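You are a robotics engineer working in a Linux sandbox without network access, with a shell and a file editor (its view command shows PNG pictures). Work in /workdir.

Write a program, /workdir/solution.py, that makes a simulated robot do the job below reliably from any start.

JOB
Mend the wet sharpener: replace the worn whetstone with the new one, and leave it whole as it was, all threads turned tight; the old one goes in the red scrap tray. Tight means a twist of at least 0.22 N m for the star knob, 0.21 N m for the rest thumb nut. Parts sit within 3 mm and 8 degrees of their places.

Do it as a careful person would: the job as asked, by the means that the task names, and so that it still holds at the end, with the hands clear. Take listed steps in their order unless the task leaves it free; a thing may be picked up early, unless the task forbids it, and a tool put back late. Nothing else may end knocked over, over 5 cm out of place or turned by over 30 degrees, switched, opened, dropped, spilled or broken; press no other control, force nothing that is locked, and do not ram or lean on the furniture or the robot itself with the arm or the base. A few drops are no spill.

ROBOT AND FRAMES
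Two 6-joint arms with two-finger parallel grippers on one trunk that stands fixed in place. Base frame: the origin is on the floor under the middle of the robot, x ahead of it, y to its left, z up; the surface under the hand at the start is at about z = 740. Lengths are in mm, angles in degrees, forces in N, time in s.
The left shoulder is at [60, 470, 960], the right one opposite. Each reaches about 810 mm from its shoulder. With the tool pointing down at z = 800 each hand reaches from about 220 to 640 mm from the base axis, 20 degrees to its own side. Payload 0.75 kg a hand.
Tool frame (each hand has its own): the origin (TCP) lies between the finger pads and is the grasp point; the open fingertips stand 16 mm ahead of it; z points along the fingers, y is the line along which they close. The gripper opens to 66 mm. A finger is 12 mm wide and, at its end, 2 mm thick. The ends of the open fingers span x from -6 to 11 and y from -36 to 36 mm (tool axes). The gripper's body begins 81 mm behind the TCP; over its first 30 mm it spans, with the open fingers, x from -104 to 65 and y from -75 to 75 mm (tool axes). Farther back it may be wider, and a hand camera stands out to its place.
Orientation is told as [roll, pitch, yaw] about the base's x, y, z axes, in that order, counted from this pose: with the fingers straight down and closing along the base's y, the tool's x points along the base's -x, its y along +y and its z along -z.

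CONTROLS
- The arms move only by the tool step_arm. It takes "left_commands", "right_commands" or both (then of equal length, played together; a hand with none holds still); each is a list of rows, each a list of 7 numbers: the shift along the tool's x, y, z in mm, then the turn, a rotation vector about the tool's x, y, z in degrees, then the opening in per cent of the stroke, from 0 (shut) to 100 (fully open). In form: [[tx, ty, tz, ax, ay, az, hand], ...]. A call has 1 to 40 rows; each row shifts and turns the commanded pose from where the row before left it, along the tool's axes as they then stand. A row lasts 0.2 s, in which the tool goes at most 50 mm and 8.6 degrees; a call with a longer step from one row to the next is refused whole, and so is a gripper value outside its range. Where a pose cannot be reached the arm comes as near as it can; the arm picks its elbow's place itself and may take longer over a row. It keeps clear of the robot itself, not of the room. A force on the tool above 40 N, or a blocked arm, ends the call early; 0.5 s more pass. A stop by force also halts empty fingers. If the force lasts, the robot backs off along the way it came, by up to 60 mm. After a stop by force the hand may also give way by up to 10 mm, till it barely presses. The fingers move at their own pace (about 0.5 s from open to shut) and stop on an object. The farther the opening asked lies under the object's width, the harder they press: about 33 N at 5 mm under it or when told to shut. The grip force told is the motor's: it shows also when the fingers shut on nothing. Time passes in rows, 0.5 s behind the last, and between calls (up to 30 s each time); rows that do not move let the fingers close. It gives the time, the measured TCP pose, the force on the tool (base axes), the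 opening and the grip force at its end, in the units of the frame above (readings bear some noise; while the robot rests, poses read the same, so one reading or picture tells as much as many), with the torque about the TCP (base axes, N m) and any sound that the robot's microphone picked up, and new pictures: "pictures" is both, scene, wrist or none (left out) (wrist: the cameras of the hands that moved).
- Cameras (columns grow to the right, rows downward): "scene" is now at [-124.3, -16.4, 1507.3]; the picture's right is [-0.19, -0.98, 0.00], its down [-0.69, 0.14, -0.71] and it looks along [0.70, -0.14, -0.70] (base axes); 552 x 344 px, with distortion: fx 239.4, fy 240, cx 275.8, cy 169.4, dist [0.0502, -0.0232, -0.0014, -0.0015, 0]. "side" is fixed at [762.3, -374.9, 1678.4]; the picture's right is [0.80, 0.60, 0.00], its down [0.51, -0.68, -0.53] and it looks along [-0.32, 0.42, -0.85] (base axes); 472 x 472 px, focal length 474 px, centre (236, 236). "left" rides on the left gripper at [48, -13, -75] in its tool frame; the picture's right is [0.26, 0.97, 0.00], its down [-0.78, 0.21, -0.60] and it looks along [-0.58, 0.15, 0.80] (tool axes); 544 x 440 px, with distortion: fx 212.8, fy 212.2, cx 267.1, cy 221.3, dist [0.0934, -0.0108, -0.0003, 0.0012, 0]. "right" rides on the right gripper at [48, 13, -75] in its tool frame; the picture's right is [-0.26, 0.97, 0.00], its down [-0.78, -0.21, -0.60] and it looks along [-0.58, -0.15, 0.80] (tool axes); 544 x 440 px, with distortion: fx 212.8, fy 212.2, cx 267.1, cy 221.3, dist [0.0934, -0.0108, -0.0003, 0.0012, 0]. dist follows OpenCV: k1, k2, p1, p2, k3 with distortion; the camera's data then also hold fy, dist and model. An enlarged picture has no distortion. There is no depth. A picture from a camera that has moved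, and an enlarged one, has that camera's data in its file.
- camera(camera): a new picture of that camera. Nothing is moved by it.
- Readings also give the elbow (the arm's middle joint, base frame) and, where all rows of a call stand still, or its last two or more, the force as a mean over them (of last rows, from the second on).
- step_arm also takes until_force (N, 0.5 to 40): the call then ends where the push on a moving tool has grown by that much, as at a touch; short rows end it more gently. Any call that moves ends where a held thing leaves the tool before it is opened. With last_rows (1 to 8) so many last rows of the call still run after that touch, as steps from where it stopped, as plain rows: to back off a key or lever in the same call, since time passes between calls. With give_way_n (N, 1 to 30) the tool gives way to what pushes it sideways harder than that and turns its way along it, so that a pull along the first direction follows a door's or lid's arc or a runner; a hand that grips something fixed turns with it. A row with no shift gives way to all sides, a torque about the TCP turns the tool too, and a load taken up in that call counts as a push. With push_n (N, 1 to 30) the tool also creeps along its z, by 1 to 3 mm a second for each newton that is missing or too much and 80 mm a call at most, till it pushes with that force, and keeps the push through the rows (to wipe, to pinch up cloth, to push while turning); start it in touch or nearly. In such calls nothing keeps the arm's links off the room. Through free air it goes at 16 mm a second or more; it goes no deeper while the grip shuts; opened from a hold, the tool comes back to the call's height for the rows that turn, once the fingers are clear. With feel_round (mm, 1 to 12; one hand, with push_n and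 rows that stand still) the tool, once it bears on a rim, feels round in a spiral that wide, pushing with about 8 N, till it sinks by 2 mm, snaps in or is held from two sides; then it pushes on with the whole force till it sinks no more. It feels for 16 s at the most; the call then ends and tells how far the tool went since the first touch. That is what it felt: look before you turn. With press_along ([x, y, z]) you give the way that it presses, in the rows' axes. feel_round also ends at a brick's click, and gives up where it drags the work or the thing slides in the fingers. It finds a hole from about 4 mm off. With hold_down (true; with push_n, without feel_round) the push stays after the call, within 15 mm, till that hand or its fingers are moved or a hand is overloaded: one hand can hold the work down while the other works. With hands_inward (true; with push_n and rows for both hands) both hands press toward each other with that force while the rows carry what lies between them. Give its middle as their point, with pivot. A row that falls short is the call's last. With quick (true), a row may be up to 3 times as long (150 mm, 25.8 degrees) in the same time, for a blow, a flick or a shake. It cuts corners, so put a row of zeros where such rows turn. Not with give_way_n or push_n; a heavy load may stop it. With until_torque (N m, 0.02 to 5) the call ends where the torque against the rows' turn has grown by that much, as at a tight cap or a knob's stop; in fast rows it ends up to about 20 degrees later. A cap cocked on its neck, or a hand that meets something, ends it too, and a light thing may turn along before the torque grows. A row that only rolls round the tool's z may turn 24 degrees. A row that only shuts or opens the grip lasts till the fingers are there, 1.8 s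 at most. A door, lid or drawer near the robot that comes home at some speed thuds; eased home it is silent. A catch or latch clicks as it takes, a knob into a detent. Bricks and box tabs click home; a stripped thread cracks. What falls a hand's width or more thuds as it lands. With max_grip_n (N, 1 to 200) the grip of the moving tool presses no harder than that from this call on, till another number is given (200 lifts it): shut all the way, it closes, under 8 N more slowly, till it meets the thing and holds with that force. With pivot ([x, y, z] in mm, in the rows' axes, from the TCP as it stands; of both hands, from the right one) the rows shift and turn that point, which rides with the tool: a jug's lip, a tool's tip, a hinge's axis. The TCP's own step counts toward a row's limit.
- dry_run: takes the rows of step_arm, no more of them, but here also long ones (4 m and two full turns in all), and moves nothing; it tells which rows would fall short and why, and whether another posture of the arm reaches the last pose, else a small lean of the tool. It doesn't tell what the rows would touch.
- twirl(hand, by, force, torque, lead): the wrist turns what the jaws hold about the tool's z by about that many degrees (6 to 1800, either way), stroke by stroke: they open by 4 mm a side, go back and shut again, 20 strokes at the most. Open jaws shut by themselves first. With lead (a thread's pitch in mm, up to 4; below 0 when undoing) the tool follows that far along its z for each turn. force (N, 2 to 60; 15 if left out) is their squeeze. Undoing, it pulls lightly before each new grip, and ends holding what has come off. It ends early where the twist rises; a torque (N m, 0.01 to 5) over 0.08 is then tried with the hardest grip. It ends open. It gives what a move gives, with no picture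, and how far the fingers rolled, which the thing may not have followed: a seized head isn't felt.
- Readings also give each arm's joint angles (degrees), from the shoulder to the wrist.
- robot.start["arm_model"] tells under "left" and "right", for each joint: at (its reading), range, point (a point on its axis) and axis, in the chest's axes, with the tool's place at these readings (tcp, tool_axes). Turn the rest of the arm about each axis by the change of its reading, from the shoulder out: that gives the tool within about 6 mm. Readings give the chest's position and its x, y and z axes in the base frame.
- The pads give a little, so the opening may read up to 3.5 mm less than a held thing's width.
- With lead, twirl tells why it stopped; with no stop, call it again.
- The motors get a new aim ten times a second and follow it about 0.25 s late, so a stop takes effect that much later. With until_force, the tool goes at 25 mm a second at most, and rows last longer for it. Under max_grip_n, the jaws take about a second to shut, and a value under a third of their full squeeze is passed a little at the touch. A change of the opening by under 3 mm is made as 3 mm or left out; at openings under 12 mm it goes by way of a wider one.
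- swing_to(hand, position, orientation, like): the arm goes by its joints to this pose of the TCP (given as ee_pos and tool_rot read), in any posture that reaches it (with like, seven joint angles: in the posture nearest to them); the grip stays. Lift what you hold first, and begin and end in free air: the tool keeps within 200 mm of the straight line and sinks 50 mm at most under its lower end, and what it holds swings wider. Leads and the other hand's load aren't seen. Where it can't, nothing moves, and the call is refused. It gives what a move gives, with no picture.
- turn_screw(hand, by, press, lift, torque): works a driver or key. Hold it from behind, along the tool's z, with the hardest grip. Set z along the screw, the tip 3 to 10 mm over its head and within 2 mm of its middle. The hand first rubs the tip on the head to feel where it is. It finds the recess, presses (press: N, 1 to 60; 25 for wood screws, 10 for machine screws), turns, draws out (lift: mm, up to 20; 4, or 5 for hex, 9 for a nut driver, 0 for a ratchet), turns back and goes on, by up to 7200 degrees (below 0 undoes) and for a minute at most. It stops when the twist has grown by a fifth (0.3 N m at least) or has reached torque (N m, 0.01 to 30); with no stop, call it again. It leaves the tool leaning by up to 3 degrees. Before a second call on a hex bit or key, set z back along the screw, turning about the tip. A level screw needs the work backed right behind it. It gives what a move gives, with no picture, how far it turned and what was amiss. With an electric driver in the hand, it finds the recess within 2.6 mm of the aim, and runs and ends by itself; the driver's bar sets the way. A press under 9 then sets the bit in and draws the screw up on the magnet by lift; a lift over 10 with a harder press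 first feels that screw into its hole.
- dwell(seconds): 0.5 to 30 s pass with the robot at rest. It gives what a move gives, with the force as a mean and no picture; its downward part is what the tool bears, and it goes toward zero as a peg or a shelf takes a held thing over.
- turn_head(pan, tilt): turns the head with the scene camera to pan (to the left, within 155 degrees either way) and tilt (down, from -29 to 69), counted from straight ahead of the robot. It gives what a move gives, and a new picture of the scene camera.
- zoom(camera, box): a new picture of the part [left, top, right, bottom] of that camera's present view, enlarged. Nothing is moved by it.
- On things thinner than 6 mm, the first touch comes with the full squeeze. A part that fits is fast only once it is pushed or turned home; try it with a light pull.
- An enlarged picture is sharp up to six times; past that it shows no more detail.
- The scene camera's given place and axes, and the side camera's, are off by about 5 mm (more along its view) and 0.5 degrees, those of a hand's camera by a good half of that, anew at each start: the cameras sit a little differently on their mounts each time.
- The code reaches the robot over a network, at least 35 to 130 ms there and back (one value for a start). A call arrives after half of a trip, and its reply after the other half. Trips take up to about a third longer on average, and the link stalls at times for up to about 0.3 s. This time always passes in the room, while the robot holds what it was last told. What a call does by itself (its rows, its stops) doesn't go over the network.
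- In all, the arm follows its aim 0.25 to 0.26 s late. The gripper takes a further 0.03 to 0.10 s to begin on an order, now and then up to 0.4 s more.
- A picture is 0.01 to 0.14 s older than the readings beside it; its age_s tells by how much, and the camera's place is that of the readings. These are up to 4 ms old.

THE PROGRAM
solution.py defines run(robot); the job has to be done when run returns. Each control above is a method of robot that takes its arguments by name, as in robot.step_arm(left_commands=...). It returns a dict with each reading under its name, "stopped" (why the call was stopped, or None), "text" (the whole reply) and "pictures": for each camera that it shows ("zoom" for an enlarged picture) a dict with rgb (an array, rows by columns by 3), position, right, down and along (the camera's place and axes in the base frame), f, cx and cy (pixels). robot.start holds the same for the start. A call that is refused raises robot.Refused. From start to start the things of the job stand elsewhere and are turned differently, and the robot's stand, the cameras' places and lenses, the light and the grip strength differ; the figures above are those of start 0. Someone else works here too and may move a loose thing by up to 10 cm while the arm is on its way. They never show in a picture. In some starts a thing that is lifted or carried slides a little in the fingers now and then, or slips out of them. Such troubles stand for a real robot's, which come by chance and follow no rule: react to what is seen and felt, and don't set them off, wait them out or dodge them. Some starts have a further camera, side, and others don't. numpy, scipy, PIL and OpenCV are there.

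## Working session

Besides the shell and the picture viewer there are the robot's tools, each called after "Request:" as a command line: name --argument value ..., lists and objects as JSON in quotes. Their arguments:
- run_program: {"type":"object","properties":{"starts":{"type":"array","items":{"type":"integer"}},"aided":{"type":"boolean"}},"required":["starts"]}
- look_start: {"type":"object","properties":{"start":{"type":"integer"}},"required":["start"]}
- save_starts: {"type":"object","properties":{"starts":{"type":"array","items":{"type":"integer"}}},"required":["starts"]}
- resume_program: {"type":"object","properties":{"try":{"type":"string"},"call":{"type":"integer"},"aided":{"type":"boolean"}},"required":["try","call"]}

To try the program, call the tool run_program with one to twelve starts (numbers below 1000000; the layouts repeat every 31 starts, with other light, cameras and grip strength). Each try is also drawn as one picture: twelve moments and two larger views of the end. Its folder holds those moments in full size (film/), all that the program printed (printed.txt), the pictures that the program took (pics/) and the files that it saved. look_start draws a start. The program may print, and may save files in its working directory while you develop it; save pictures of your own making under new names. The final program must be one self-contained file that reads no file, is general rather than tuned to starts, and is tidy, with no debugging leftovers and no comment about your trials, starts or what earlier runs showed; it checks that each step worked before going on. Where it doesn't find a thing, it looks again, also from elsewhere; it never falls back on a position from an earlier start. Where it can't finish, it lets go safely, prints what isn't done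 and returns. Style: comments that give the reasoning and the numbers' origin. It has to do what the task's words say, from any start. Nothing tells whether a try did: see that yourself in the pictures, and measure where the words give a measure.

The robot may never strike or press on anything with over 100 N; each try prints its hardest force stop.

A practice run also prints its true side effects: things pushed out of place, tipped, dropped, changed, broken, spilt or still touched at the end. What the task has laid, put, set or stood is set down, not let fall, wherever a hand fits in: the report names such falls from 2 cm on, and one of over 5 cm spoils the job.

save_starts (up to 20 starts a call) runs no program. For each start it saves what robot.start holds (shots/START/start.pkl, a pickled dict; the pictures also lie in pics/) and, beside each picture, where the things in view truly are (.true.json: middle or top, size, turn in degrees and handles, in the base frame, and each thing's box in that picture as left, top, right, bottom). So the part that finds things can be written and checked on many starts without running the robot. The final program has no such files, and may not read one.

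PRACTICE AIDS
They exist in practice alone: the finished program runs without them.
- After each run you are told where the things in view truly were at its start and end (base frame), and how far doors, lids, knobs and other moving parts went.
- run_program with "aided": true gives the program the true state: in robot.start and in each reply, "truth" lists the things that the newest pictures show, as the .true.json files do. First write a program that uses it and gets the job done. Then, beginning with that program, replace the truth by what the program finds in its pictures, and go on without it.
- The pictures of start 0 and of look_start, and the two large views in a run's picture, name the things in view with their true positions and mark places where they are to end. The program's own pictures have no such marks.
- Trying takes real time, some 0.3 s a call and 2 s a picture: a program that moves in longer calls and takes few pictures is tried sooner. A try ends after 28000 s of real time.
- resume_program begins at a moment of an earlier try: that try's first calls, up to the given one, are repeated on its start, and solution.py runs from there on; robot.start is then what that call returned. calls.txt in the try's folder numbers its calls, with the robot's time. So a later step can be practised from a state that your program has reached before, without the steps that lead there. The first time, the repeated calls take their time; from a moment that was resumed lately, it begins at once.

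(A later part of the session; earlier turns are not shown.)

```bash
cd /workdir && cat src/5_*.py src/6_*.py
```

```text
# ----------------------------------------------------------------------------------------- arms

class Linkage:
    """An arm's geometry in the base frame; the sizes are those of robot.start["arm_model"].
    With all six joints at zero the arm stands straight up."""

    LINKS = np.array([ORIGIN, (59.55, 0, 300), 300 * EZ, ORIGIN, ORIGIN, 199.74 * EZ])
    UPPER_ARM, FOREARM, HAND = length(LINKS[[1, 2, 5]])
    CRANK = np.degrees(np.arctan2(LINKS[1, 0], LINKS[1, 2]))
    LOW, HIGH = np.array([(-175, -104, 2, -175, -105, -175), (175, 70, 178, 175, 126, 175)])

    def __init__(self, sign, chest):
        self.sign, self.shoulder = sign, np.add(chest, (60, 470 * sign, 0))
        self.axes = np.array([-sign * EZ, EY, EY, -sign * EZ, EY, -sign * EZ])
        # Here, ahead of its shoulder, the hand neither hides the board nor hinders the other.
        self.idle = self.joints(down(self.shoulder + (200, 70 * sign, 80)))

    def frames(self, q):
        T = frame(place=self.shoulder)
        for angle, axis, link in zip(q, self.axes, self.LINKS):
            yield T
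            R = turn(angle * axis)
            T = T @ frame(R, R @ link)
        yield T

    def pose(self, q):
        return list(self.frames(q))[-1]

    def slope(self, q, point=ORIGIN):
        """The shift of a point of the tool, and its turn, per degree of each joint."""
        *joints, tool = self.frames(q)
        axes = np.array([T[:3, :3] @ axis for T, axis in zip(joints, self.axes)])
        arms = apply(tool, point) - np.array(joints)[:, :3, 3]
        return np.hstack([np.radians(np.cross(axes, arms)), axes]).T

    def levers(self, q, point=ORIGIN):
        """The lever (m) with which a weight at that point bears on each joint."""
        return -np.degrees(self.slope(q, point)[2]) / 1000

    def wrist(self, tool):
        """The wrist's middle as seen from the shoulder."""
        return tool[:3, 3] - self.HAND * tool[:3, 2] - self.shoulder

    def joints(self, tool):
        """The joint angles for a pose, with the elbow up."""
        wrist, a, b = self.wrist(tool), self.UPPER_ARM, self.FOREARM
        bend = np.arccos(np.clip((wrist @ wrist - a * a - b * b) / (2 * a * b), -1, 1))
        lift = (np.arctan2(wrist[2], length(wrist[:2]))
                + np.arctan2(b * np.sin(bend), a + b * np.cos(bend)))
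        shoulder, elbow = 90 - np.degrees(lift) - self.CRANK, np.degrees(bend) + self.CRANK
        R = (turn(heading(wrist) * EZ) @ turn((shoulder + elbow) * EY)).T @ tool[:3, :3]
        return np.array([-self.sign * heading(wrist), shoulder, elbow, -self.sign * heading(R[:, 2]),
                         np.degrees(np.arccos(np.clip(R[2, 2], -1, 1))),
                         -self.sign * heading((-R[2, 0], R[2, 1]))])


class Drive:
    """Moves an arm's joints to given angles.

    A soft joint with friction stays put while its command lies within some play of it, and is
    dragged along beyond that. So a command runs ahead of its joint by the play, and above it by
    the droop under the arm's weight and the load. What this leaves over is learnt as it goes.
    """

    # In degrees, and degrees per m of lever; from how the readings follow small steps.
    PLAY = np.array([0.28, 0.16, 0.28, 0.16, 0.13, 0.27])
    PLAY_PER_LEVER = np.array([0, 1.1, 0.46, 0, 0, 0])
    DROOP_PER_LEVER = np.array([0, 2.7, 0.48, 5.2, 3.6, 0])
    STIFFNESS = np.array([1.4, 1.4, 1.4, 0.35, 0.35, 0.17])     # N m per degree
    STROKE = 66

    def __init__(self, robot, side):
        self.robot, self.side = robot, side
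        self.arm = Linkage(1 if side == "left" else -1, robot.start["chest position"])
        self.opening, self.weight, self.load_point = self.STROKE, 0, ORIGIN
        self.bias, self.extra_play = np.zeros(6), np.zeros(6)
        self.read(robot.start)
        self.restart()

    def read(self, reply):
        self.reply, self.gap = reply, reply[self.side + "_finger_gap"]
        roll, pitch, yaw = reply[self.side + "_tool_rot"]
        tool = frame(turn(yaw * EZ) @ turn(pitch * EY) @ turn(roll * EX) @ DOWN,
                     reply[self.side + "_ee_pos"])
        # Joints and pose are both rounded to 0.1; each is the sharper in other directions.
        q = np.delete(reply[self.side + "_joint angles"], 2)
        self.q, _ = kalman(q, np.eye(6), self.arm.slope(q), offset(tool, self.arm.pose(q)),
                           variances(3 * [2], 3 * [1]))
        self.twist = tool[:3, 2] @ reply[self.side + "_ft_torque"]

    def restart(self):
        """At the start and after a stop the command is not told; it must be about the one that
        keeps the arm where it is. Its error is a rigid move about where it stands now."""
        self.command = self.aim(self.q, 0)
        self.anchor = self.command[:3, 3]
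        self.doubt = variances(3 * [3], 3 * [0.4], 6 * [0.12], 6 * [0.07])

    def play(self, q):
        return self.PLAY + self.PLAY_PER_LEVER * np.abs(self.arm.levers(q)) + self.extra_play

    def aim(self, q, way):
        """The command that leaves the joints at q when they come this way (1, -1, or 0: idle)."""
        droop = (self.DROOP_PER_LEVER * self.arm.levers(q)
                 + self.weight * self.arm.levers(q, self.load_point) / self.STIFFNESS)
        return self.arm.pose(q - droop - self.bias + way * self.play(q))

    def row(self, shift=ORIGIN, spin=ORIGIN):
        self.command = self.command @ frame(turn(spin), shift)
        return [*map(float, shift), *map(float, spin), 100 * self.opening / self.STROKE]

    def rows_to(self, aim):
        """Rows to that command, within a row's limits of 50 mm and 8.6 degrees."""
        count = int((length(offset(aim, self.command).reshape(2, 3)) / (49, 8.5)).max()) + 1
        for left in range(count, 0, -1):
            step = inverse(self.command) @ aim
            yield self.row(step[:3, 3] / left, turn_vector(step[:3, :3]) / left)

    def run(self, rows, **options):
        """Play the rows. Returns why the robot stopped early, if it did."""
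        for first in range(0, len(rows), 40):
            self.read(self.robot.step_arm(**{self.side + "_commands": rows[first:first + 40]},
                                          **options))
            if self.reply["stopped"]:
                self.restart()
                break
        return self.reply["stopped"]

    def follow(self, path, free=True, **options):
        """Go through the joint angles of the path, about a row each. Only a move through free
        air tells anything about the arm itself."""
        start, q, way, rows = self.q, self.q, np.zeros(6), []
        for goal in path:
            moving = np.abs(goal - q) > 0.04        # less is lost in the readings' rounding
            q, way = np.where(moving, goal, q), np.where(moving, np.sign(goal - q), way)
            rows += self.rows_to(self.aim(q, way))
        stopped = self.run(rows, **options)
        if stopped:
            raise Trouble(stopped)
        if free:
            self.learn(q, way, np.abs(q - start))

    def learn(self, expected, way, distance):
        """Share the joints' miss out among the command's error, their bias and their play."""
        miss, slipped = self.q - expected, (way == 0) & (np.abs(self.q - expected) > 0.12)
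        way = np.where(slipped, np.sign(miss), way)
        miss += slipped * way * self.play(expected)
        rigid = np.eye(6)
        rigid[:3, 3:] = np.radians(np.cross(np.eye(3), self.command[:3, 3] - self.anchor)).T
        slope = np.hstack([np.linalg.pinv(self.arm.slope(expected), 1e-4) @ rigid, np.eye(6),
                           -np.diag(way)])
        # The bias wanders with the posture, and a miss far beyond the usual means it has jumped.
        wander = 0.03 + 0.004 * np.minimum(distance, 25) + 0.5 * np.maximum(np.abs(miss) - 0.3, 0)
        self.doubt += variances(np.zeros(6), wander, 6 * [0.01])
        noise = variances(np.where(way == 0, 99, 0.12))
        change, self.doubt = kalman(np.zeros(18), self.doubt, slope, miss, noise)
        self.command = shifted(self.command, change[:6], self.anchor)
        self.bias += change[6:12]
        self.extra_play = np.clip(self.extra_play + change[12:], -0.12, 0.4)

    def relax(self, **options):
        """Put the commands in the middle of the play, where the joints hold best."""
        self.follow([self.q], free=False, **options)

    def picture(self):
        self.relax(pictures="wrist")
        return self.reply["pictures"][self.side]

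    def bear(self, weight, point=ORIGIN):
        self.weight, self.load_point = weight, point
        self.relax()

    def set_jaws(self, opening):
        self.opening = opening
        self.run([self.row()])

    def roll(self, angle, step=24, **options):
        """Turn the last joint alone, clockwise as seen from behind the tool."""
        count = int(np.ceil(abs(angle) / step))
        return self.run([self.row(spin=angle / count * EZ) for _ in range(count)], **options)


class Hand:
    """An arm that moves in the sharpener's frame, calibrated by its own camera.

    The calibration has 18 numbers: the errors of the six joint readings, of the camera's mount
    (shift and turn) and of the sharpener's place before the robot (shift and turn).
    """

    REACH = 598         # from shoulder to wrist; at 606 the arm is straight and cannot steer

    def __init__(self, robot, side, bench):
        self.drive, self.bench = Drive(robot, side), bench
        self.arm = self.drive.arm
        self.mount = inverse(self.arm.pose(self.drive.q)) @ View(robot.start["pictures"][side]).told
        self.errors = np.zeros(18)
        self.doubt = variances(3 * [1], 3 * [2], 3 * [3], 3 * [0.5], 3 * [10], 0.2, 0.2, 1)
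        self.knows_fingers = self.calibrated = False
        self.held = self.inhand = None      # the part in the hand, and its pose in the tool's frame

    # ---- where the hand is

    def base(self, errors):
        return shifted(self.bench.robot_base, errors[12:], ORIGIN)

    def pose_at(self, q, errors):
        return self.base(errors) @ self.arm.pose(q + errors[:6])

    def eye(self, errors):
        return shifted(self.mount, errors[6:12], self.mount[:3, 3])

    def camera(self, errors):
        return self.pose_at(self.drive.q, errors) @ self.eye(errors)

    @property
    def tool(self):
        return self.pose_at(self.drive.q, self.errors)

    @property
    def point(self):
        """The point of the tool that has to be exact: a held part's base, else the pads."""
        return self.inhand[:3, 3] if self.held else PADS

    def joints(self, tool):
        q = self.arm.joints(inverse(self.base(self.errors)) @ tool) - self.errors[:6]
        return (q + 180) % 360 - 180

    def wrist(self, tool):
        return self.arm.wrist(inverse(self.base(self.errors)) @ tool)

    def within_reach(self, tool):
        """The pose, leaned toward the shoulder by as much as the arm needs to get there."""
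        axis = self.bench.robot_base[:3, :3] @ unit(np.cross(self.wrist(tool), EZ))
        pivot = apply(tool, self.point)
        for _ in range(60):
            excess = length(self.wrist(tool)) - self.REACH
            if excess < 0.05:
                break
            tool = shifted(tool, np.r_[ORIGIN, axis * min(excess / 3.5, 3)], pivot)
        return tool

    def strain(self, tool, part, rise, reliefs):
        """How awkward it is to hold the part with the tool there and to lift it by rise; infinite
        if that is out of reach, or if the hand would come too near to something."""
        stretch = length(self.wrist(up(tool, rise)))
        if stretch > self.REACH:
            return np.inf
        q, points = self.joints(tool), apply(tool, hand_points(part.opening))
        tight, roomy = (relief.clearance(points) < 0 for relief in reliefs)
        if tight or (q < self.arm.LOW + 6).any() or (q > self.arm.HIGH - 6).any():
            return np.inf
        # The camera looks along the tool's -x, and had best face the sharpener.
        averted = 1 + unit(tool[:2, 0]) @ unit((MIDDLE - tool[:3, 3])[:2])
        cramped = max(0, 260 - length(self.wrist(tool)[:2])) / 15
        return (tilt(tool) / 10 + 1.2 * averted + 3 * roomy + cramped + abs(q[5]) / 200
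                + max(0, stretch - 580) / 20)

    # ---- looking

    def riders(self):
        """The fingers and what they hold."""
        held = [Body(self.held.shapes, self.inhand)] if self.held else []
        return [body.moved(self.tool) for body in [fingers(self.drive.gap), *held]]

    def learn(self, predict, seen, noise):
        """Correct the calibration by a pose that was seen; predict gives it for any errors."""
        before = self.errors
        for _ in range(2):
            expected = predict(self.errors)
            slope = np.transpose([offset(predict(self.errors + 0.01 * e), expected) / 0.01
                                  for e in np.eye(18)])
            self.errors, doubt = kalman(before, self.doubt, slope, offset(seen, expected)
                                        + slope @ (self.errors - before), noise)
        self.doubt = doubt

    def see_fingers(self, view):
        """The fingertips fix the camera's place on the gripper."""
        view.pose = self.eye(self.errors)
        shifts = [frame(place=p) for p in lattice(*3 * [spaced(-9, 9, 1.5)])]
        pose, found = fit(view, finger_ends(self.drive.gap), [], shifts,
                          variances(3 * [3], 3 * [0.02]))
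        if found.share > 0.7:
            def pads(camera):
                return frame(place=apply(inverse(camera), PADS))
            self.learn(lambda errors: pads(self.eye(errors)), pads(inverse(pose) @ view.pose),
                       variances(0.2, 0.2, 0.3, 3 * [1]))
            self.knows_fingers = True

    def look(self):
        """Take a picture, and calibrate the hand by what it shows of the sharpener."""
        view = View(self.drive.picture())
        if not self.knows_fingers and not self.held:
            self.see_fingers(view)
        # The errors change a little with the posture.
        self.doubt += variances(6 * [0.03], np.zeros(6), 3 * [0.2], ORIGIN)
        view.pose = self.camera(self.errors)
        landmarks = self.bench.landmarks()
        others = self.riders() + [p for p in self.bench.lying(self.held) if p not in landmarks]
        if self.calibrated:
            found = aim_camera(view, landmarks, others, 0, variances(3 * [3], 3 * [1]))
        else:
            found = aim_camera(view, landmarks, others, 7, variances(3 * [8], 3 * [2]))
        if found.share > 0.55:
            self.learn(self.camera, view.pose,
                       np.linalg.inv(found.information) + variances(3 * [0.15], 3 * [0.04]))
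            self.calibrated = True
        view.pose = self.camera(self.errors)
        return view

    def see_held(self, view):
        """Find how the part sits in the fingers. It may have slid or swivelled between them."""
        tool, body = self.tool, self.riders()[1]
        moves = [tool @ shifted(np.eye(4), np.array([x, 0, z, 0, swivel, 0]), PADS) @ inverse(tool)
                 for x, z, swivel in lattice(*2 * [spaced(-6, 6, 1.5)], spaced(-12, 12, 4))]
        axes = np.kron(np.eye(2), tool[:3, :3])
        covariance = axes @ variances(2, 1.2, 2, 1.5, 3, 1.5) @ axes.T
        for search in ([np.eye(4)], moves):
            pose, found = fit(view, body, self.riders()[:1], search, covariance)
            if found.share > 0.7:
                break
        if found.share < 0.45:
            raise Trouble(f"the {self.held.name} is not seen in the fingers")
        self.inhand = inverse(tool) @ pose

    # ---- moving

    def straight(self, start, goal, step):
        """Joint angles along a straight line, eased at both ends; step is the top speed per row."""
        change, pivot = offset(goal, start, self.point), apply(start, self.point)
        count = max(length(change[:3]) / step, length(change[3:]) / 6)
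        return [self.joints(self.within_reach(shifted(start, share * change, pivot)))
                for share in eased(count)]

    def move(self, goal, step=12, free=True):
        self.drive.follow(self.straight(self.tool, goal, step), free)

    def miss(self, goal):
        return offset(self.within_reach(goal), self.tool, self.point)

    def settle(self, goal, tolerance):
        """Go to a pose in free air, and correct till the point is that near to its place."""
        for count in range(8):
            miss = self.miss(goal)
            # Height matters half as much; a degree counts like a millimetre.
            if max(length(miss[:2]), abs(miss[2]) / 2, length(miss[3:])) < tolerance:
                return
            if count > 2 and length(miss[:3]) > 5:
                raise Trouble("something holds the hand back")
            self.move(goal, step=6)

    def slide(self, line, heights):
        """Carry the tool through these heights over a pose, where its load may be guided or
        stopped by something. Tells whether it kept up; 3.5 mm of lag press with about 10 N."""
        for height in heights:
            self.move(up(line, height), step=3, free=False)
            if abs(self.miss(up(line, height))[2]) > 3.5:
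                return False
        return True

    def travel(self, goal):
        """Go up, across and straight down to the goal, as low as clears everything."""
        start, relief = self.tool, self.bench.relief(self.held, 14, [SPINDLE])
        points = hand_points(self.drive.gap if self.held else Drive.STROKE)
        if self.held:
            points = np.vstack([points, apply(self.inhand, self.held.sole)])
        for level in np.arange(min(start[2, 3], goal[2, 3]), 400, 10):
            first, last = (up(T, max(0, level - T[2, 3])) for T in (start, goal))
            a, b = (self.joints(self.within_reach(T)) for T in (first, last))
            count = max(length(last[:3, 3] - first[:3, 3]) / 40, np.abs(b - a)[3:].max() / 8)
            across = [a + share * (b - a) for share in eased(count)]
            if all(relief.clearance(apply(self.pose_at(q, self.errors), points)) > 12
                   for q in across):
                self.drive.follow(self.straight(start, first, 25) + across)
                if last[2, 3] > goal[2, 3]:
                    self.move(goal, step=20)
                return
        raise GiveUp("there is no free way for the hand")

    def withdraw(self):
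        self.travel(self.pose_at(self.arm.idle, self.errors))

    # ---- holding

    def shut_on(self, part):
        self.drive.set_jaws(0)
        if abs(self.drive.gap - part.width) > 3.5:
            self.drive.set_jaws(part.opening)
            raise Trouble(f"the fingers missed the {part.name}")

    def take(self, part):
        self.shut_on(part)
        self.held, self.inhand, part.untouched = part, inverse(self.tool) @ part.pose, False
        self.drive.bear(part.weight, apply(self.inhand, part.height / 2 * EZ))

    def holds(self):
        return self.held and abs(self.drive.gap - self.held.width) < 5

    def let_go(self):
        """Leave the weight to what is under the part, so that the arm doesn't spring, and open."""
        part, self.held = self.held, None
        part.pose = self.tool @ self.inhand
        self.drive.bear(0)
        self.drive.set_jaws(part.opening)
```

```bash
cd /workdir && cat src/7_*.py src/8_*.py
```

```text
# ------------------------------------------------------------------------------------ the bench

class Bench:
    """What is known of the sharpener and the loose things round it."""

    def __init__(self, robot):
        self.robot = robot
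        # The base frame's pose: level, and as the head's camera with its mounting error has it.
        self.robot_base = self.head_base = None
        self.scene = None
        self.feeder, self.rest = make_feeder(), make_rest()
        self.nuts = [make_nut("left", POSTS[0], (-94, 198)), make_nut("right", POSTS[1], (-94, 238))]
        self.knob, self.flange = make_knob(), make_flange()
        self.worn, self.new, self.tray = make_worn_stone(), make_new_stone(), make_tray()
        self.parts = [self.feeder, *self.nuts, self.rest, self.knob, self.flange, self.worn,
                      self.new, self.tray]
        self.fixtures = [SHARPENER, LEAFLET]

    def lying(self, but):
        return [part for part in self.parts if part is not but and part.pose is not None]

    def landmarks(self):
        return [SHARPENER, SPINDLE, *(part for part in self.parts if part.untouched)]

    def relief(self, but, margin, more=()):
        return Relief([*self.fixtures, *more, *self.lying(but)], margin)

    def stands(self, part, sign):
        """Free places for the part on the board or the housing, each with a price for its
        distance from the part's usual stand on that side."""
        usual = np.array([part.stand[0], sign * part.stand[1], 0])
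        spots = usual + lattice(spaced(-240, 240, 8), spaced(-200, 200, 8), [0])
        ground, margins, found = self.relief(part, 0), self.relief(part, 7), []
        spots[:, 2] = ground.under(spots)
        spots = spots[np.isin(spots[:, 2], (0, DECK))]
        distances = length((spots - usual)[:, :2])
        for index in np.argsort(distances):
            for yaw in (0, 90, 180, 270) if part.period == 360 else (0,):
                pose = at(*spots[index], yaw)
                sole, level = apply(pose, part.sole), pose[2, 3]
                if margins.clearance(sole) >= 0 and (ground.under(sole) == level).mean() > 0.85:
                    found += [(distances[index] / 3, pose @ spin) for spin in part.spins]
            if len(found) > 60 * len(part.spins):
                break
        return found

    # ---- finding things

    def find_sharpener(self):
        """Fix the sharpener's frame by the head's camera. The robot faces the table, so the
        search covers what the arms can reach, with the board at about the height of the table."""
        for pan, tilt_down in ((0, 50), (20, 45), (-20, 55)):
            view = View(self.robot.turn_head(pan=pan, tilt=tilt_down)["pictures"]["scene"])
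            guesses = likely_poses(view, SHARPENER.shapes, np.array([430, 0, BOARD_HEIGHT]),
                                   (180, 330), range(-24, 25, 6), lambda places: BOARD_HEIGHT)
            pose, found = max((fit(view, Body(SHARPENER.shapes, guess), [], [np.eye(4)],
                                   variances(10, 10, 5, 0.4, 0.4, 3)) for guess in guesses),
                              key=lambda result: result[1].count)
            if found.share < 0.4:
                continue
            self.scene, self.head_base = view, inverse(pose)
            view.pose = self.head_base @ view.told
            close = self.overview(MIDDLE, (200, 420))
            found = aim_camera(close, self.landmarks(), [], 1, variances(3 * [5], 3 * [0.4]))
            if found.share > 0.45:
                self.head_base = close.pose @ inverse(close.told)
                self.robot_base = inverse(upright(inverse(self.head_base)))
                return
        raise GiveUp("the sharpener is not to be seen")

    def overview(self, centre, span):
        """An enlarged picture from the head, of the table within span of the centre."""
        corners = self.scene.project(centre * (1, 1, 0) + lattice(*zip(-np.array(span), span), (0, 90)))
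        box = np.clip([corners.min(0), corners.max(0)], 0, self.scene.size).astype(int)
        view = View(self.robot.zoom(camera="scene", box=box.ravel().tolist())["pictures"]["zoom"])
        view.pose = self.head_base @ view.told
        return view

    def locate(self, view, part, riders=()):
        """Find the part within some millimetres of where it is believed to be."""
        place = part.pose[:3, 3]
        yaws = spaced(-36, 36, 9) if part.period == 72 else (-4, 0, 4) if part.period else (0,)
        moves = [shifted(np.eye(4), np.array([x, y, z, 0, 0, yaw]), place)
                 for x, y, z, yaw in lattice(*2 * [spaced(-6, 6, 1.5)], (-3, 0, 3), yaws)]
        return self.accept(part, *fit(view, part, self.cover(part, riders), moves,
                                      variances(3, 3, 3, 2, 2, 4 if part.period else 0.1)), 0.65)

    def search(self, view, part, centre, span, riders=(), raised=0):
        """Find the part anywhere within span of the centre, resting on what lies there."""
        relief, others = self.relief(part, 0.4 * min(part.radius, 30)), self.cover(part, riders)
        step = np.clip(np.degrees(4 * view.pixel_size(centre) / part.radius), 4, 15)
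        guesses = likely_poses(view, part.shapes, centre, span, np.arange(0, part.period or 1, step),
                               lambda places: relief.under(places) + raised)
        covariance = variances(6, 6, 6, 4, 4, 5 if part.period else 0.1)
        results = [fit(view, Body(part.shapes, guess), others, [np.eye(4)], covariance, (9, 5, 3))
                   for guess in guesses]
        return bool(results) and self.accept(part, *max(results, key=lambda r: r[1].count), 0.55)

    def cover(self, part, riders):
        return [*riders, SHARPENER, SPINDLE, *self.lying(part)]

    @staticmethod
    def accept(part, pose, found, share):
        if found.share < share or found.count < 14:
            return False
        # A slight tilt is the match's error: the part stands on something level.
        part.pose = pose if tilt(pose) > 3 else upright(pose)
        return True

    def search_board(self, part, raised=0):
        """Look for the part from the head, on each half of the board and the table round it."""
        sides = (1, -1) if part.pose is None or part.pose[1, 3] > 0 else (-1, 1)
        for centre in (np.array([20.0, 220 * side, 0]) for side in sides):
            if self.search(self.overview(centre, (210, 260)), part, centre, (180, 230), (), raised):
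                return
        raise Trouble(f"the {part.name} is not to be seen")


# -------------------------------------------------------------------------------------- the job

PITCH = 1.25        # of the M8 threads
LOOSE = 7           # a nut or the knob is free, and rests on its thread's start, this far up
STROKE = 288        # four lobes of the knob; the wrist has 350 degrees
# A bore catches its pin from about 1.2 mm off. After a miss, the aim goes round in two rings.
RETRIES = [(0, 0), (0, 0), *((r * np.cos(a), r * np.sin(a)) for r, count in ((1.3, 4), (2.4, 6))
                             for a in np.arange(count) * 2 * np.pi / count)]


class Job:
    def __init__(self, robot):
        self.bench = Bench(robot)
        self.hands = [Hand(robot, side, self.bench) for side in ("left", "right")]
        self.hand = None        # the one over the board; the other waits

    def steps(self):
        """The steps in the leaflet's order, as (words, method, arguments)."""
        bench = self.bench
        yield "find the sharpener", self.survey
        for thing, raised in ((bench.tray, 0), (bench.new, BATTENS)):
            yield f"find the {thing.name}", bench.search_board, thing, raised
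        for hand in self.hands:
            yield f"calibrate the {hand.drive.side} hand", self.calibrate, hand
        in_the_way = [bench.feeder, *bench.nuts, bench.rest, bench.knob, bench.flange]
        for part in in_the_way:
            yield f"take off the {part.name}", self.lay_aside, part
        yield "put the worn stone in the scrap tray", self.scrap, bench.worn
        for part in [bench.new, *reversed(in_the_way)]:
            yield f"fit the {part.name}", self.refit, part
            if part.tight:
                yield f"tighten the {part.name}", self.tighten, part

    def persist(self, words, method, *arguments):
        for attempt in range(6):
            try:
                if attempt:
                    self.recover()
                return method(*arguments)
            except Trouble as trouble:
                print(f"Trying to {words}: {trouble}.")
        raise GiveUp("no attempt worked")

    def recover(self):
        """Get the hand clear after a trouble, and lay aside what it holds for a fresh grip."""
        hand = self.hand
        if hand is None:
            return
        if hand.held and not hand.holds():
            hand.let_go()
        if hand.held:
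            self.put(hand.held, self.stands(hand.held))
        else:
            hand.drive.set_jaws(max(hand.drive.opening, hand.drive.gap + 8))
            hand.move(up(hand.tool, 30), free=False)

    def finish(self):
        """Leave both hands empty and clear of the work."""
        hand = self.hand
        if hand and (hand.held or hand.drive.opening == 0):
            self.persist("let go", self.recover)
        self.use(None)

    # ---- getting ready

    def survey(self):
        for drive in (hand.drive for hand in self.hands):
            way = drive.arm.idle - drive.q
            drive.follow([drive.q + share * way for share in eased(np.abs(way).max() / 4)])
        self.bench.find_sharpener()

    def use(self, hand):
        if self.hand not in (None, hand):
            self.hand.withdraw()
        self.hand = hand

    def calibrate(self, hand):
        """Look at the sharpener from well above it. Turning the hand between the looks tells the
        errors of the arm from those of the camera's mount."""
        self.use(hand)
        for x, y, z, yaw in ((-80, 100, 235, -35), (-90, 20, 220, 25), (-10, 140, 215, -90)):
            hand.travel(down((x, y * hand.arm.sign, z), yaw * hand.arm.sign))
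            hand.look()
        if not (hand.calibrated and hand.knows_fingers):
            raise Trouble("its camera does not make out the sharpener and the fingers")

    # ---- choosing hand, grip and place
    # Places are given as a function of the hand: a list of prices and poses, cheapest first.

    def stands(self, part):
        return lambda hand: self.bench.stands(part, hand.arm.sign)

    def reliefs(self, part):
        return [self.bench.relief(part, margin) for margin in (2, 9)]

    def best_place(self, hand, part, grip, places, reliefs):
        best, choice = np.inf, None
        for price, pose in places:
            if price > best:
                break
            price += hand.strain(pose @ grip, part, part.guided(pose) + 6, reliefs)
            if price < best:
                best, choice = price, pose
        return best, choice

    def plan(self, part, places):
        """The hand, and its pose in the part's frame, that best take the part to one of the
        places; None if neither hand reaches both ends."""
        reliefs, best, choice = self.reliefs(part), np.inf, None
        starts = [(0, part.pose @ spin) for spin in part.spins]
        for hand in self.hands:
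            ends = places(hand)
            for grip in part.grips:
                price, start = self.best_place(hand, part, grip, starts, reliefs)
                if price < best:
                    price += self.best_place(hand, part, grip, ends, reliefs)[0]
                    price += hand is not self.hand
                if price < best:
                    best, choice = price, (hand, inverse(part.pose) @ start @ grip)
        return choice

    # ---- carrying

    def find(self, part):
        """Find the part with the hand's camera. If it has been moved or has fallen, look round
        for it from higher up, and at last from the head."""
        hand, bench = self.hand, self.bench
        if bench.locate(hand.look(), part, hand.riders()):
            return
        centre = part.pose[:3, 3]
        hand.move(up(hand.tool, 70))
        view = hand.look()
        if (bench.locate(view, part, hand.riders())
                or bench.search(view, part, centre, (110, 110), hand.riders())):
            return
        hand.withdraw()
        bench.search_board(part)

    def hover(self, part, places):
        """Bring a hand over the part, till it lies where the grip was planned. Returns that."""
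        for _ in range(4):
            choice = self.plan(part, places)
            if choice is None:
                return None
            hand, grip = choice
            self.use(hand)
            hand.drive.opening = part.opening
            above = up(part.pose @ grip, part.height + 12)
            hand.travel(above)
            self.find(part)
            if (length(hand.miss(up(part.pose @ grip, part.height + 12)).reshape(2, 3)) < 9).all():
                return grip
        raise Trouble("it does not lie where it was seen")

    def pick(self, part, places):
        """Take the part and lift it free. False if no hand can take it to the places."""
        if part.tight and part.guided(part.pose):
            self.undo(part)
        grip = self.hover(part, places)
        if grip is None:
            return False
        hand = self.hand
        hand.settle(up(part.pose @ grip, part.height + 6), 1.5)
        if not hand.slide(part.pose @ grip, spaced(part.height + 6, 4, 12)[1:]):
            raise Trouble("the fingers came down on something")
        if not self.bench.locate(hand.look(), part, hand.riders()):
            raise Trouble("it is not between the fingers")
        hand.settle(part.pose @ grip, 0.9)
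        hand.take(part)
        start = hand.tool
        if not hand.slide(start, spaced(0, part.guided(part.pose) + 7, 5)[1:]):
            hand.move(start, free=False)
            hand.let_go()
            raise Trouble("it does not come free")
        return True

    def put(self, part, places):
        """Set the held part down at the best of the places, and see where it has come to lie."""
        hand = self.hand
        _, place = self.best_place(hand, part, inverse(hand.inhand), places(hand),
                                   self.reliefs(part))
        if place is None:
            raise Trouble("the hand cannot get it there as it holds it")
        depth = part.guided(place)
        hand.travel(up(place @ inverse(hand.inhand), depth + 14))
        hand.see_held(hand.look())
        for retry in RETRIES:
            aim = at(*retry) @ place
            hand.settle(up(aim @ inverse(hand.inhand), depth + 5), 1.5)
            if depth:
                hand.see_held(hand.look())
                hand.settle(up(aim @ inverse(hand.inhand), depth + 4), 0.6)
            # The last step presses lightly, so that the part surely stands before it is let go.
            line = aim @ inverse(hand.inhand)
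            hand.slide(line, spaced(depth + 4, -1.5, 3.5)[1:])
            if hand.miss(line)[2] > (-2.5 if depth else -4):
                break
            hand.slide(hand.tool, spaced(0, hand.miss(line)[2] + depth + 6, 5)[1:])
        else:
            raise Trouble("it does not go down into its place")
        hand.let_go()
        hand.slide(hand.tool, (6, part.height + 12))
        self.find(part)

    def carry(self, part, places):
        if not self.pick(part, places):
            # One hand puts it down beside the sharpener, where the other can reach it.
            if not (self.pick(part, self.stands(part)) and not self.put(part, self.stands(part))
                    and self.pick(part, places)):
                raise GiveUp(f"neither hand can bring the {part.name} to its place")
        self.put(part, places)

    def lay_aside(self, part):
        if part.untouched or part.guided(part.pose) or part.pose[2, 3] > DECK + 4:
            self.carry(part, self.stands(part))

    def scrap(self, part):
        tray = self.bench.tray
        self.carry(part, lambda hand: [(0, up(tray.pose, TRAY_FLOOR) @ spin) for spin in part.spins])
        inside = apply(inverse(tray.pose), part.pose[:3, 3])
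        if np.abs(inside[:2]).max() > 26 or tilt(part.pose) > 6:
            raise Trouble("it does not lie flat in the tray")

    def refit(self, part):
        place = up(part.seat, LOOSE if part.tight else 0)
        self.carry(part, lambda hand: [(0, place @ spin) for spin in part.spins])
        miss = offset(part.pose, place)
        if length(miss[:3]) > 2.8 or tilt(part.pose) > 4 or part.period == 360 and abs(miss[5]) > 6:
            raise Trouble("it does not sit in its place")

    # ---- threads

    def over_thread(self, part):
        """Bring a hand round the part, with its wrist in the middle of its range. Returns the
        tool's pose there; it is the same at any height of the part, as the pads are long enough."""
        centre = up(part.seat, part.grips[0][2, 3])[:3, 3]
        hand = min(self.hands, key=lambda h: length(h.wrist(down(centre))) + 10 * (h is not self.hand))
        self.use(hand)
        hand.drive.opening = part.opening

        def axis():
            yaws = heading(part.pose[:, 0]) + 90 + np.arange(0, 360, 36)
            poses = [hand.within_reach(down(centre, yaw)) for yaw in yaws]
            return min(poses, key=lambda pose: abs(hand.joints(pose)[5]))

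        hand.travel(up(axis(), part.height + 12))
        self.find(part)
        if length((part.pose - part.seat)[:2, 3]) > 3 or tilt(axis()) > 4:
            raise Trouble("it is not on its thread, or the hand cannot stand over it")
        hand.settle(up(axis(), part.height + 8), 1.5)
        if not hand.slide(axis(), spaced(part.height + 8, 2, 12)[1:]):
            raise Trouble("the fingers came down on something")
        hand.look()
        part.untouched = False
        return axis()

    def wind(self, axis, angle):
        """Turn the open hand to that angle about the thread, and centre it there."""
        hand = self.hand
        hand.drive.roll(hand.arm.sign * (hand.drive.q - hand.joints(axis))[5] + angle)
        hand.settle(axis @ at(yaw=angle), 1.0)

    def stroke(self, part, axis, way, **options):
        """One turn of the wrist with the part. Tells whether the twist ended it."""
        drive = self.hand.drive
        self.wind(axis, -way * STROKE / 2)
        self.hand.shut_on(part)
        stopped = drive.roll(way * STROKE, **options)
        drive.set_jaws(part.opening)
        return stopped

    def risen(self, part, axis):
        """How far the part stands over its seat, as seen from just above it."""
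        self.wind(axis, 0)
        self.hand.slide(axis, (6, part.height + 12))
        self.find(part)
        return part.pose[2, 3] - part.seat[2, 3]

    def undo(self, part):
        axis = self.over_thread(part)
        turns = max(0, part.seat[2, 3] + LOOSE - part.pose[2, 3]) / PITCH + 0.7
        for _ in range(int(np.ceil(turns * 360 / STROKE))):
            self.stroke(part, axis, -1)
        part.pose = at(*part.seat[:3, 3] + LOOSE * EZ, heading(part.pose[:, 0]))
        if self.risen(part, axis) < LOOSE - 1.5:
            raise Trouble("it has not come up its thread")

    def tighten(self, part):
        axis = self.over_thread(part)
        hand, drive = self.hand, self.hand.drive
        # A stop comes a quarter of a second late, so the last turn before the seat goes slowly.
        # In quick rows the wrist's own drag can show as 0.12 N m.
        quick = ((part.pose - part.seat)[2, 3] / PITCH - 0.8) * 360 / STROKE
        for count in range(int(quick) + 5):
            if self.stroke(part, axis, 1, step=24 if count + 1 < quick else 8, until_torque=0.22):
                break
        # Grip afresh with room to turn on, a whole number of the knob's lobes back.
        angle = hand.arm.sign * (hand.joints(axis) - drive.q)[5]
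        self.wind(axis, angle % 72 - 72)
        drive.roll(-6)
        drive.roll(6, step=2)
        friction, twists = drive.twist, []
        hand.shut_on(part)
        # The twist grows by about 0.02 N m a degree, till the pads slip at about 0.35.
        while len(twists) < 25 and max(twists, default=0) < 1.5 * part.tight:
            drive.roll(2)
            twists.append(friction - drive.twist)
        drive.relax()
        drive.set_jaws(part.opening)
        part.pose = at(*part.seat[:3, 3], heading(part.pose[:, 0]))
        if abs(self.risen(part, axis)) > 1.5 or max(twists) < 1.15 * part.tight:
            raise Trouble("it is not tight on its seat")


def run(robot):
    job = Job(robot)
    steps = list(job.steps())
    try:
        while steps:
            job.persist(*steps[0])
            steps.pop(0)
    except (GiveUp, robot.Refused) as reason:
        print(f"Giving up: {reason}. Not done: {'; '.join(step[0] for step in steps)}.")
    try:
        job.finish()
    except (GiveUp, Trouble, robot.Refused) as reason:
        print(f"The hand is not clear of the work: {reason}.")
```

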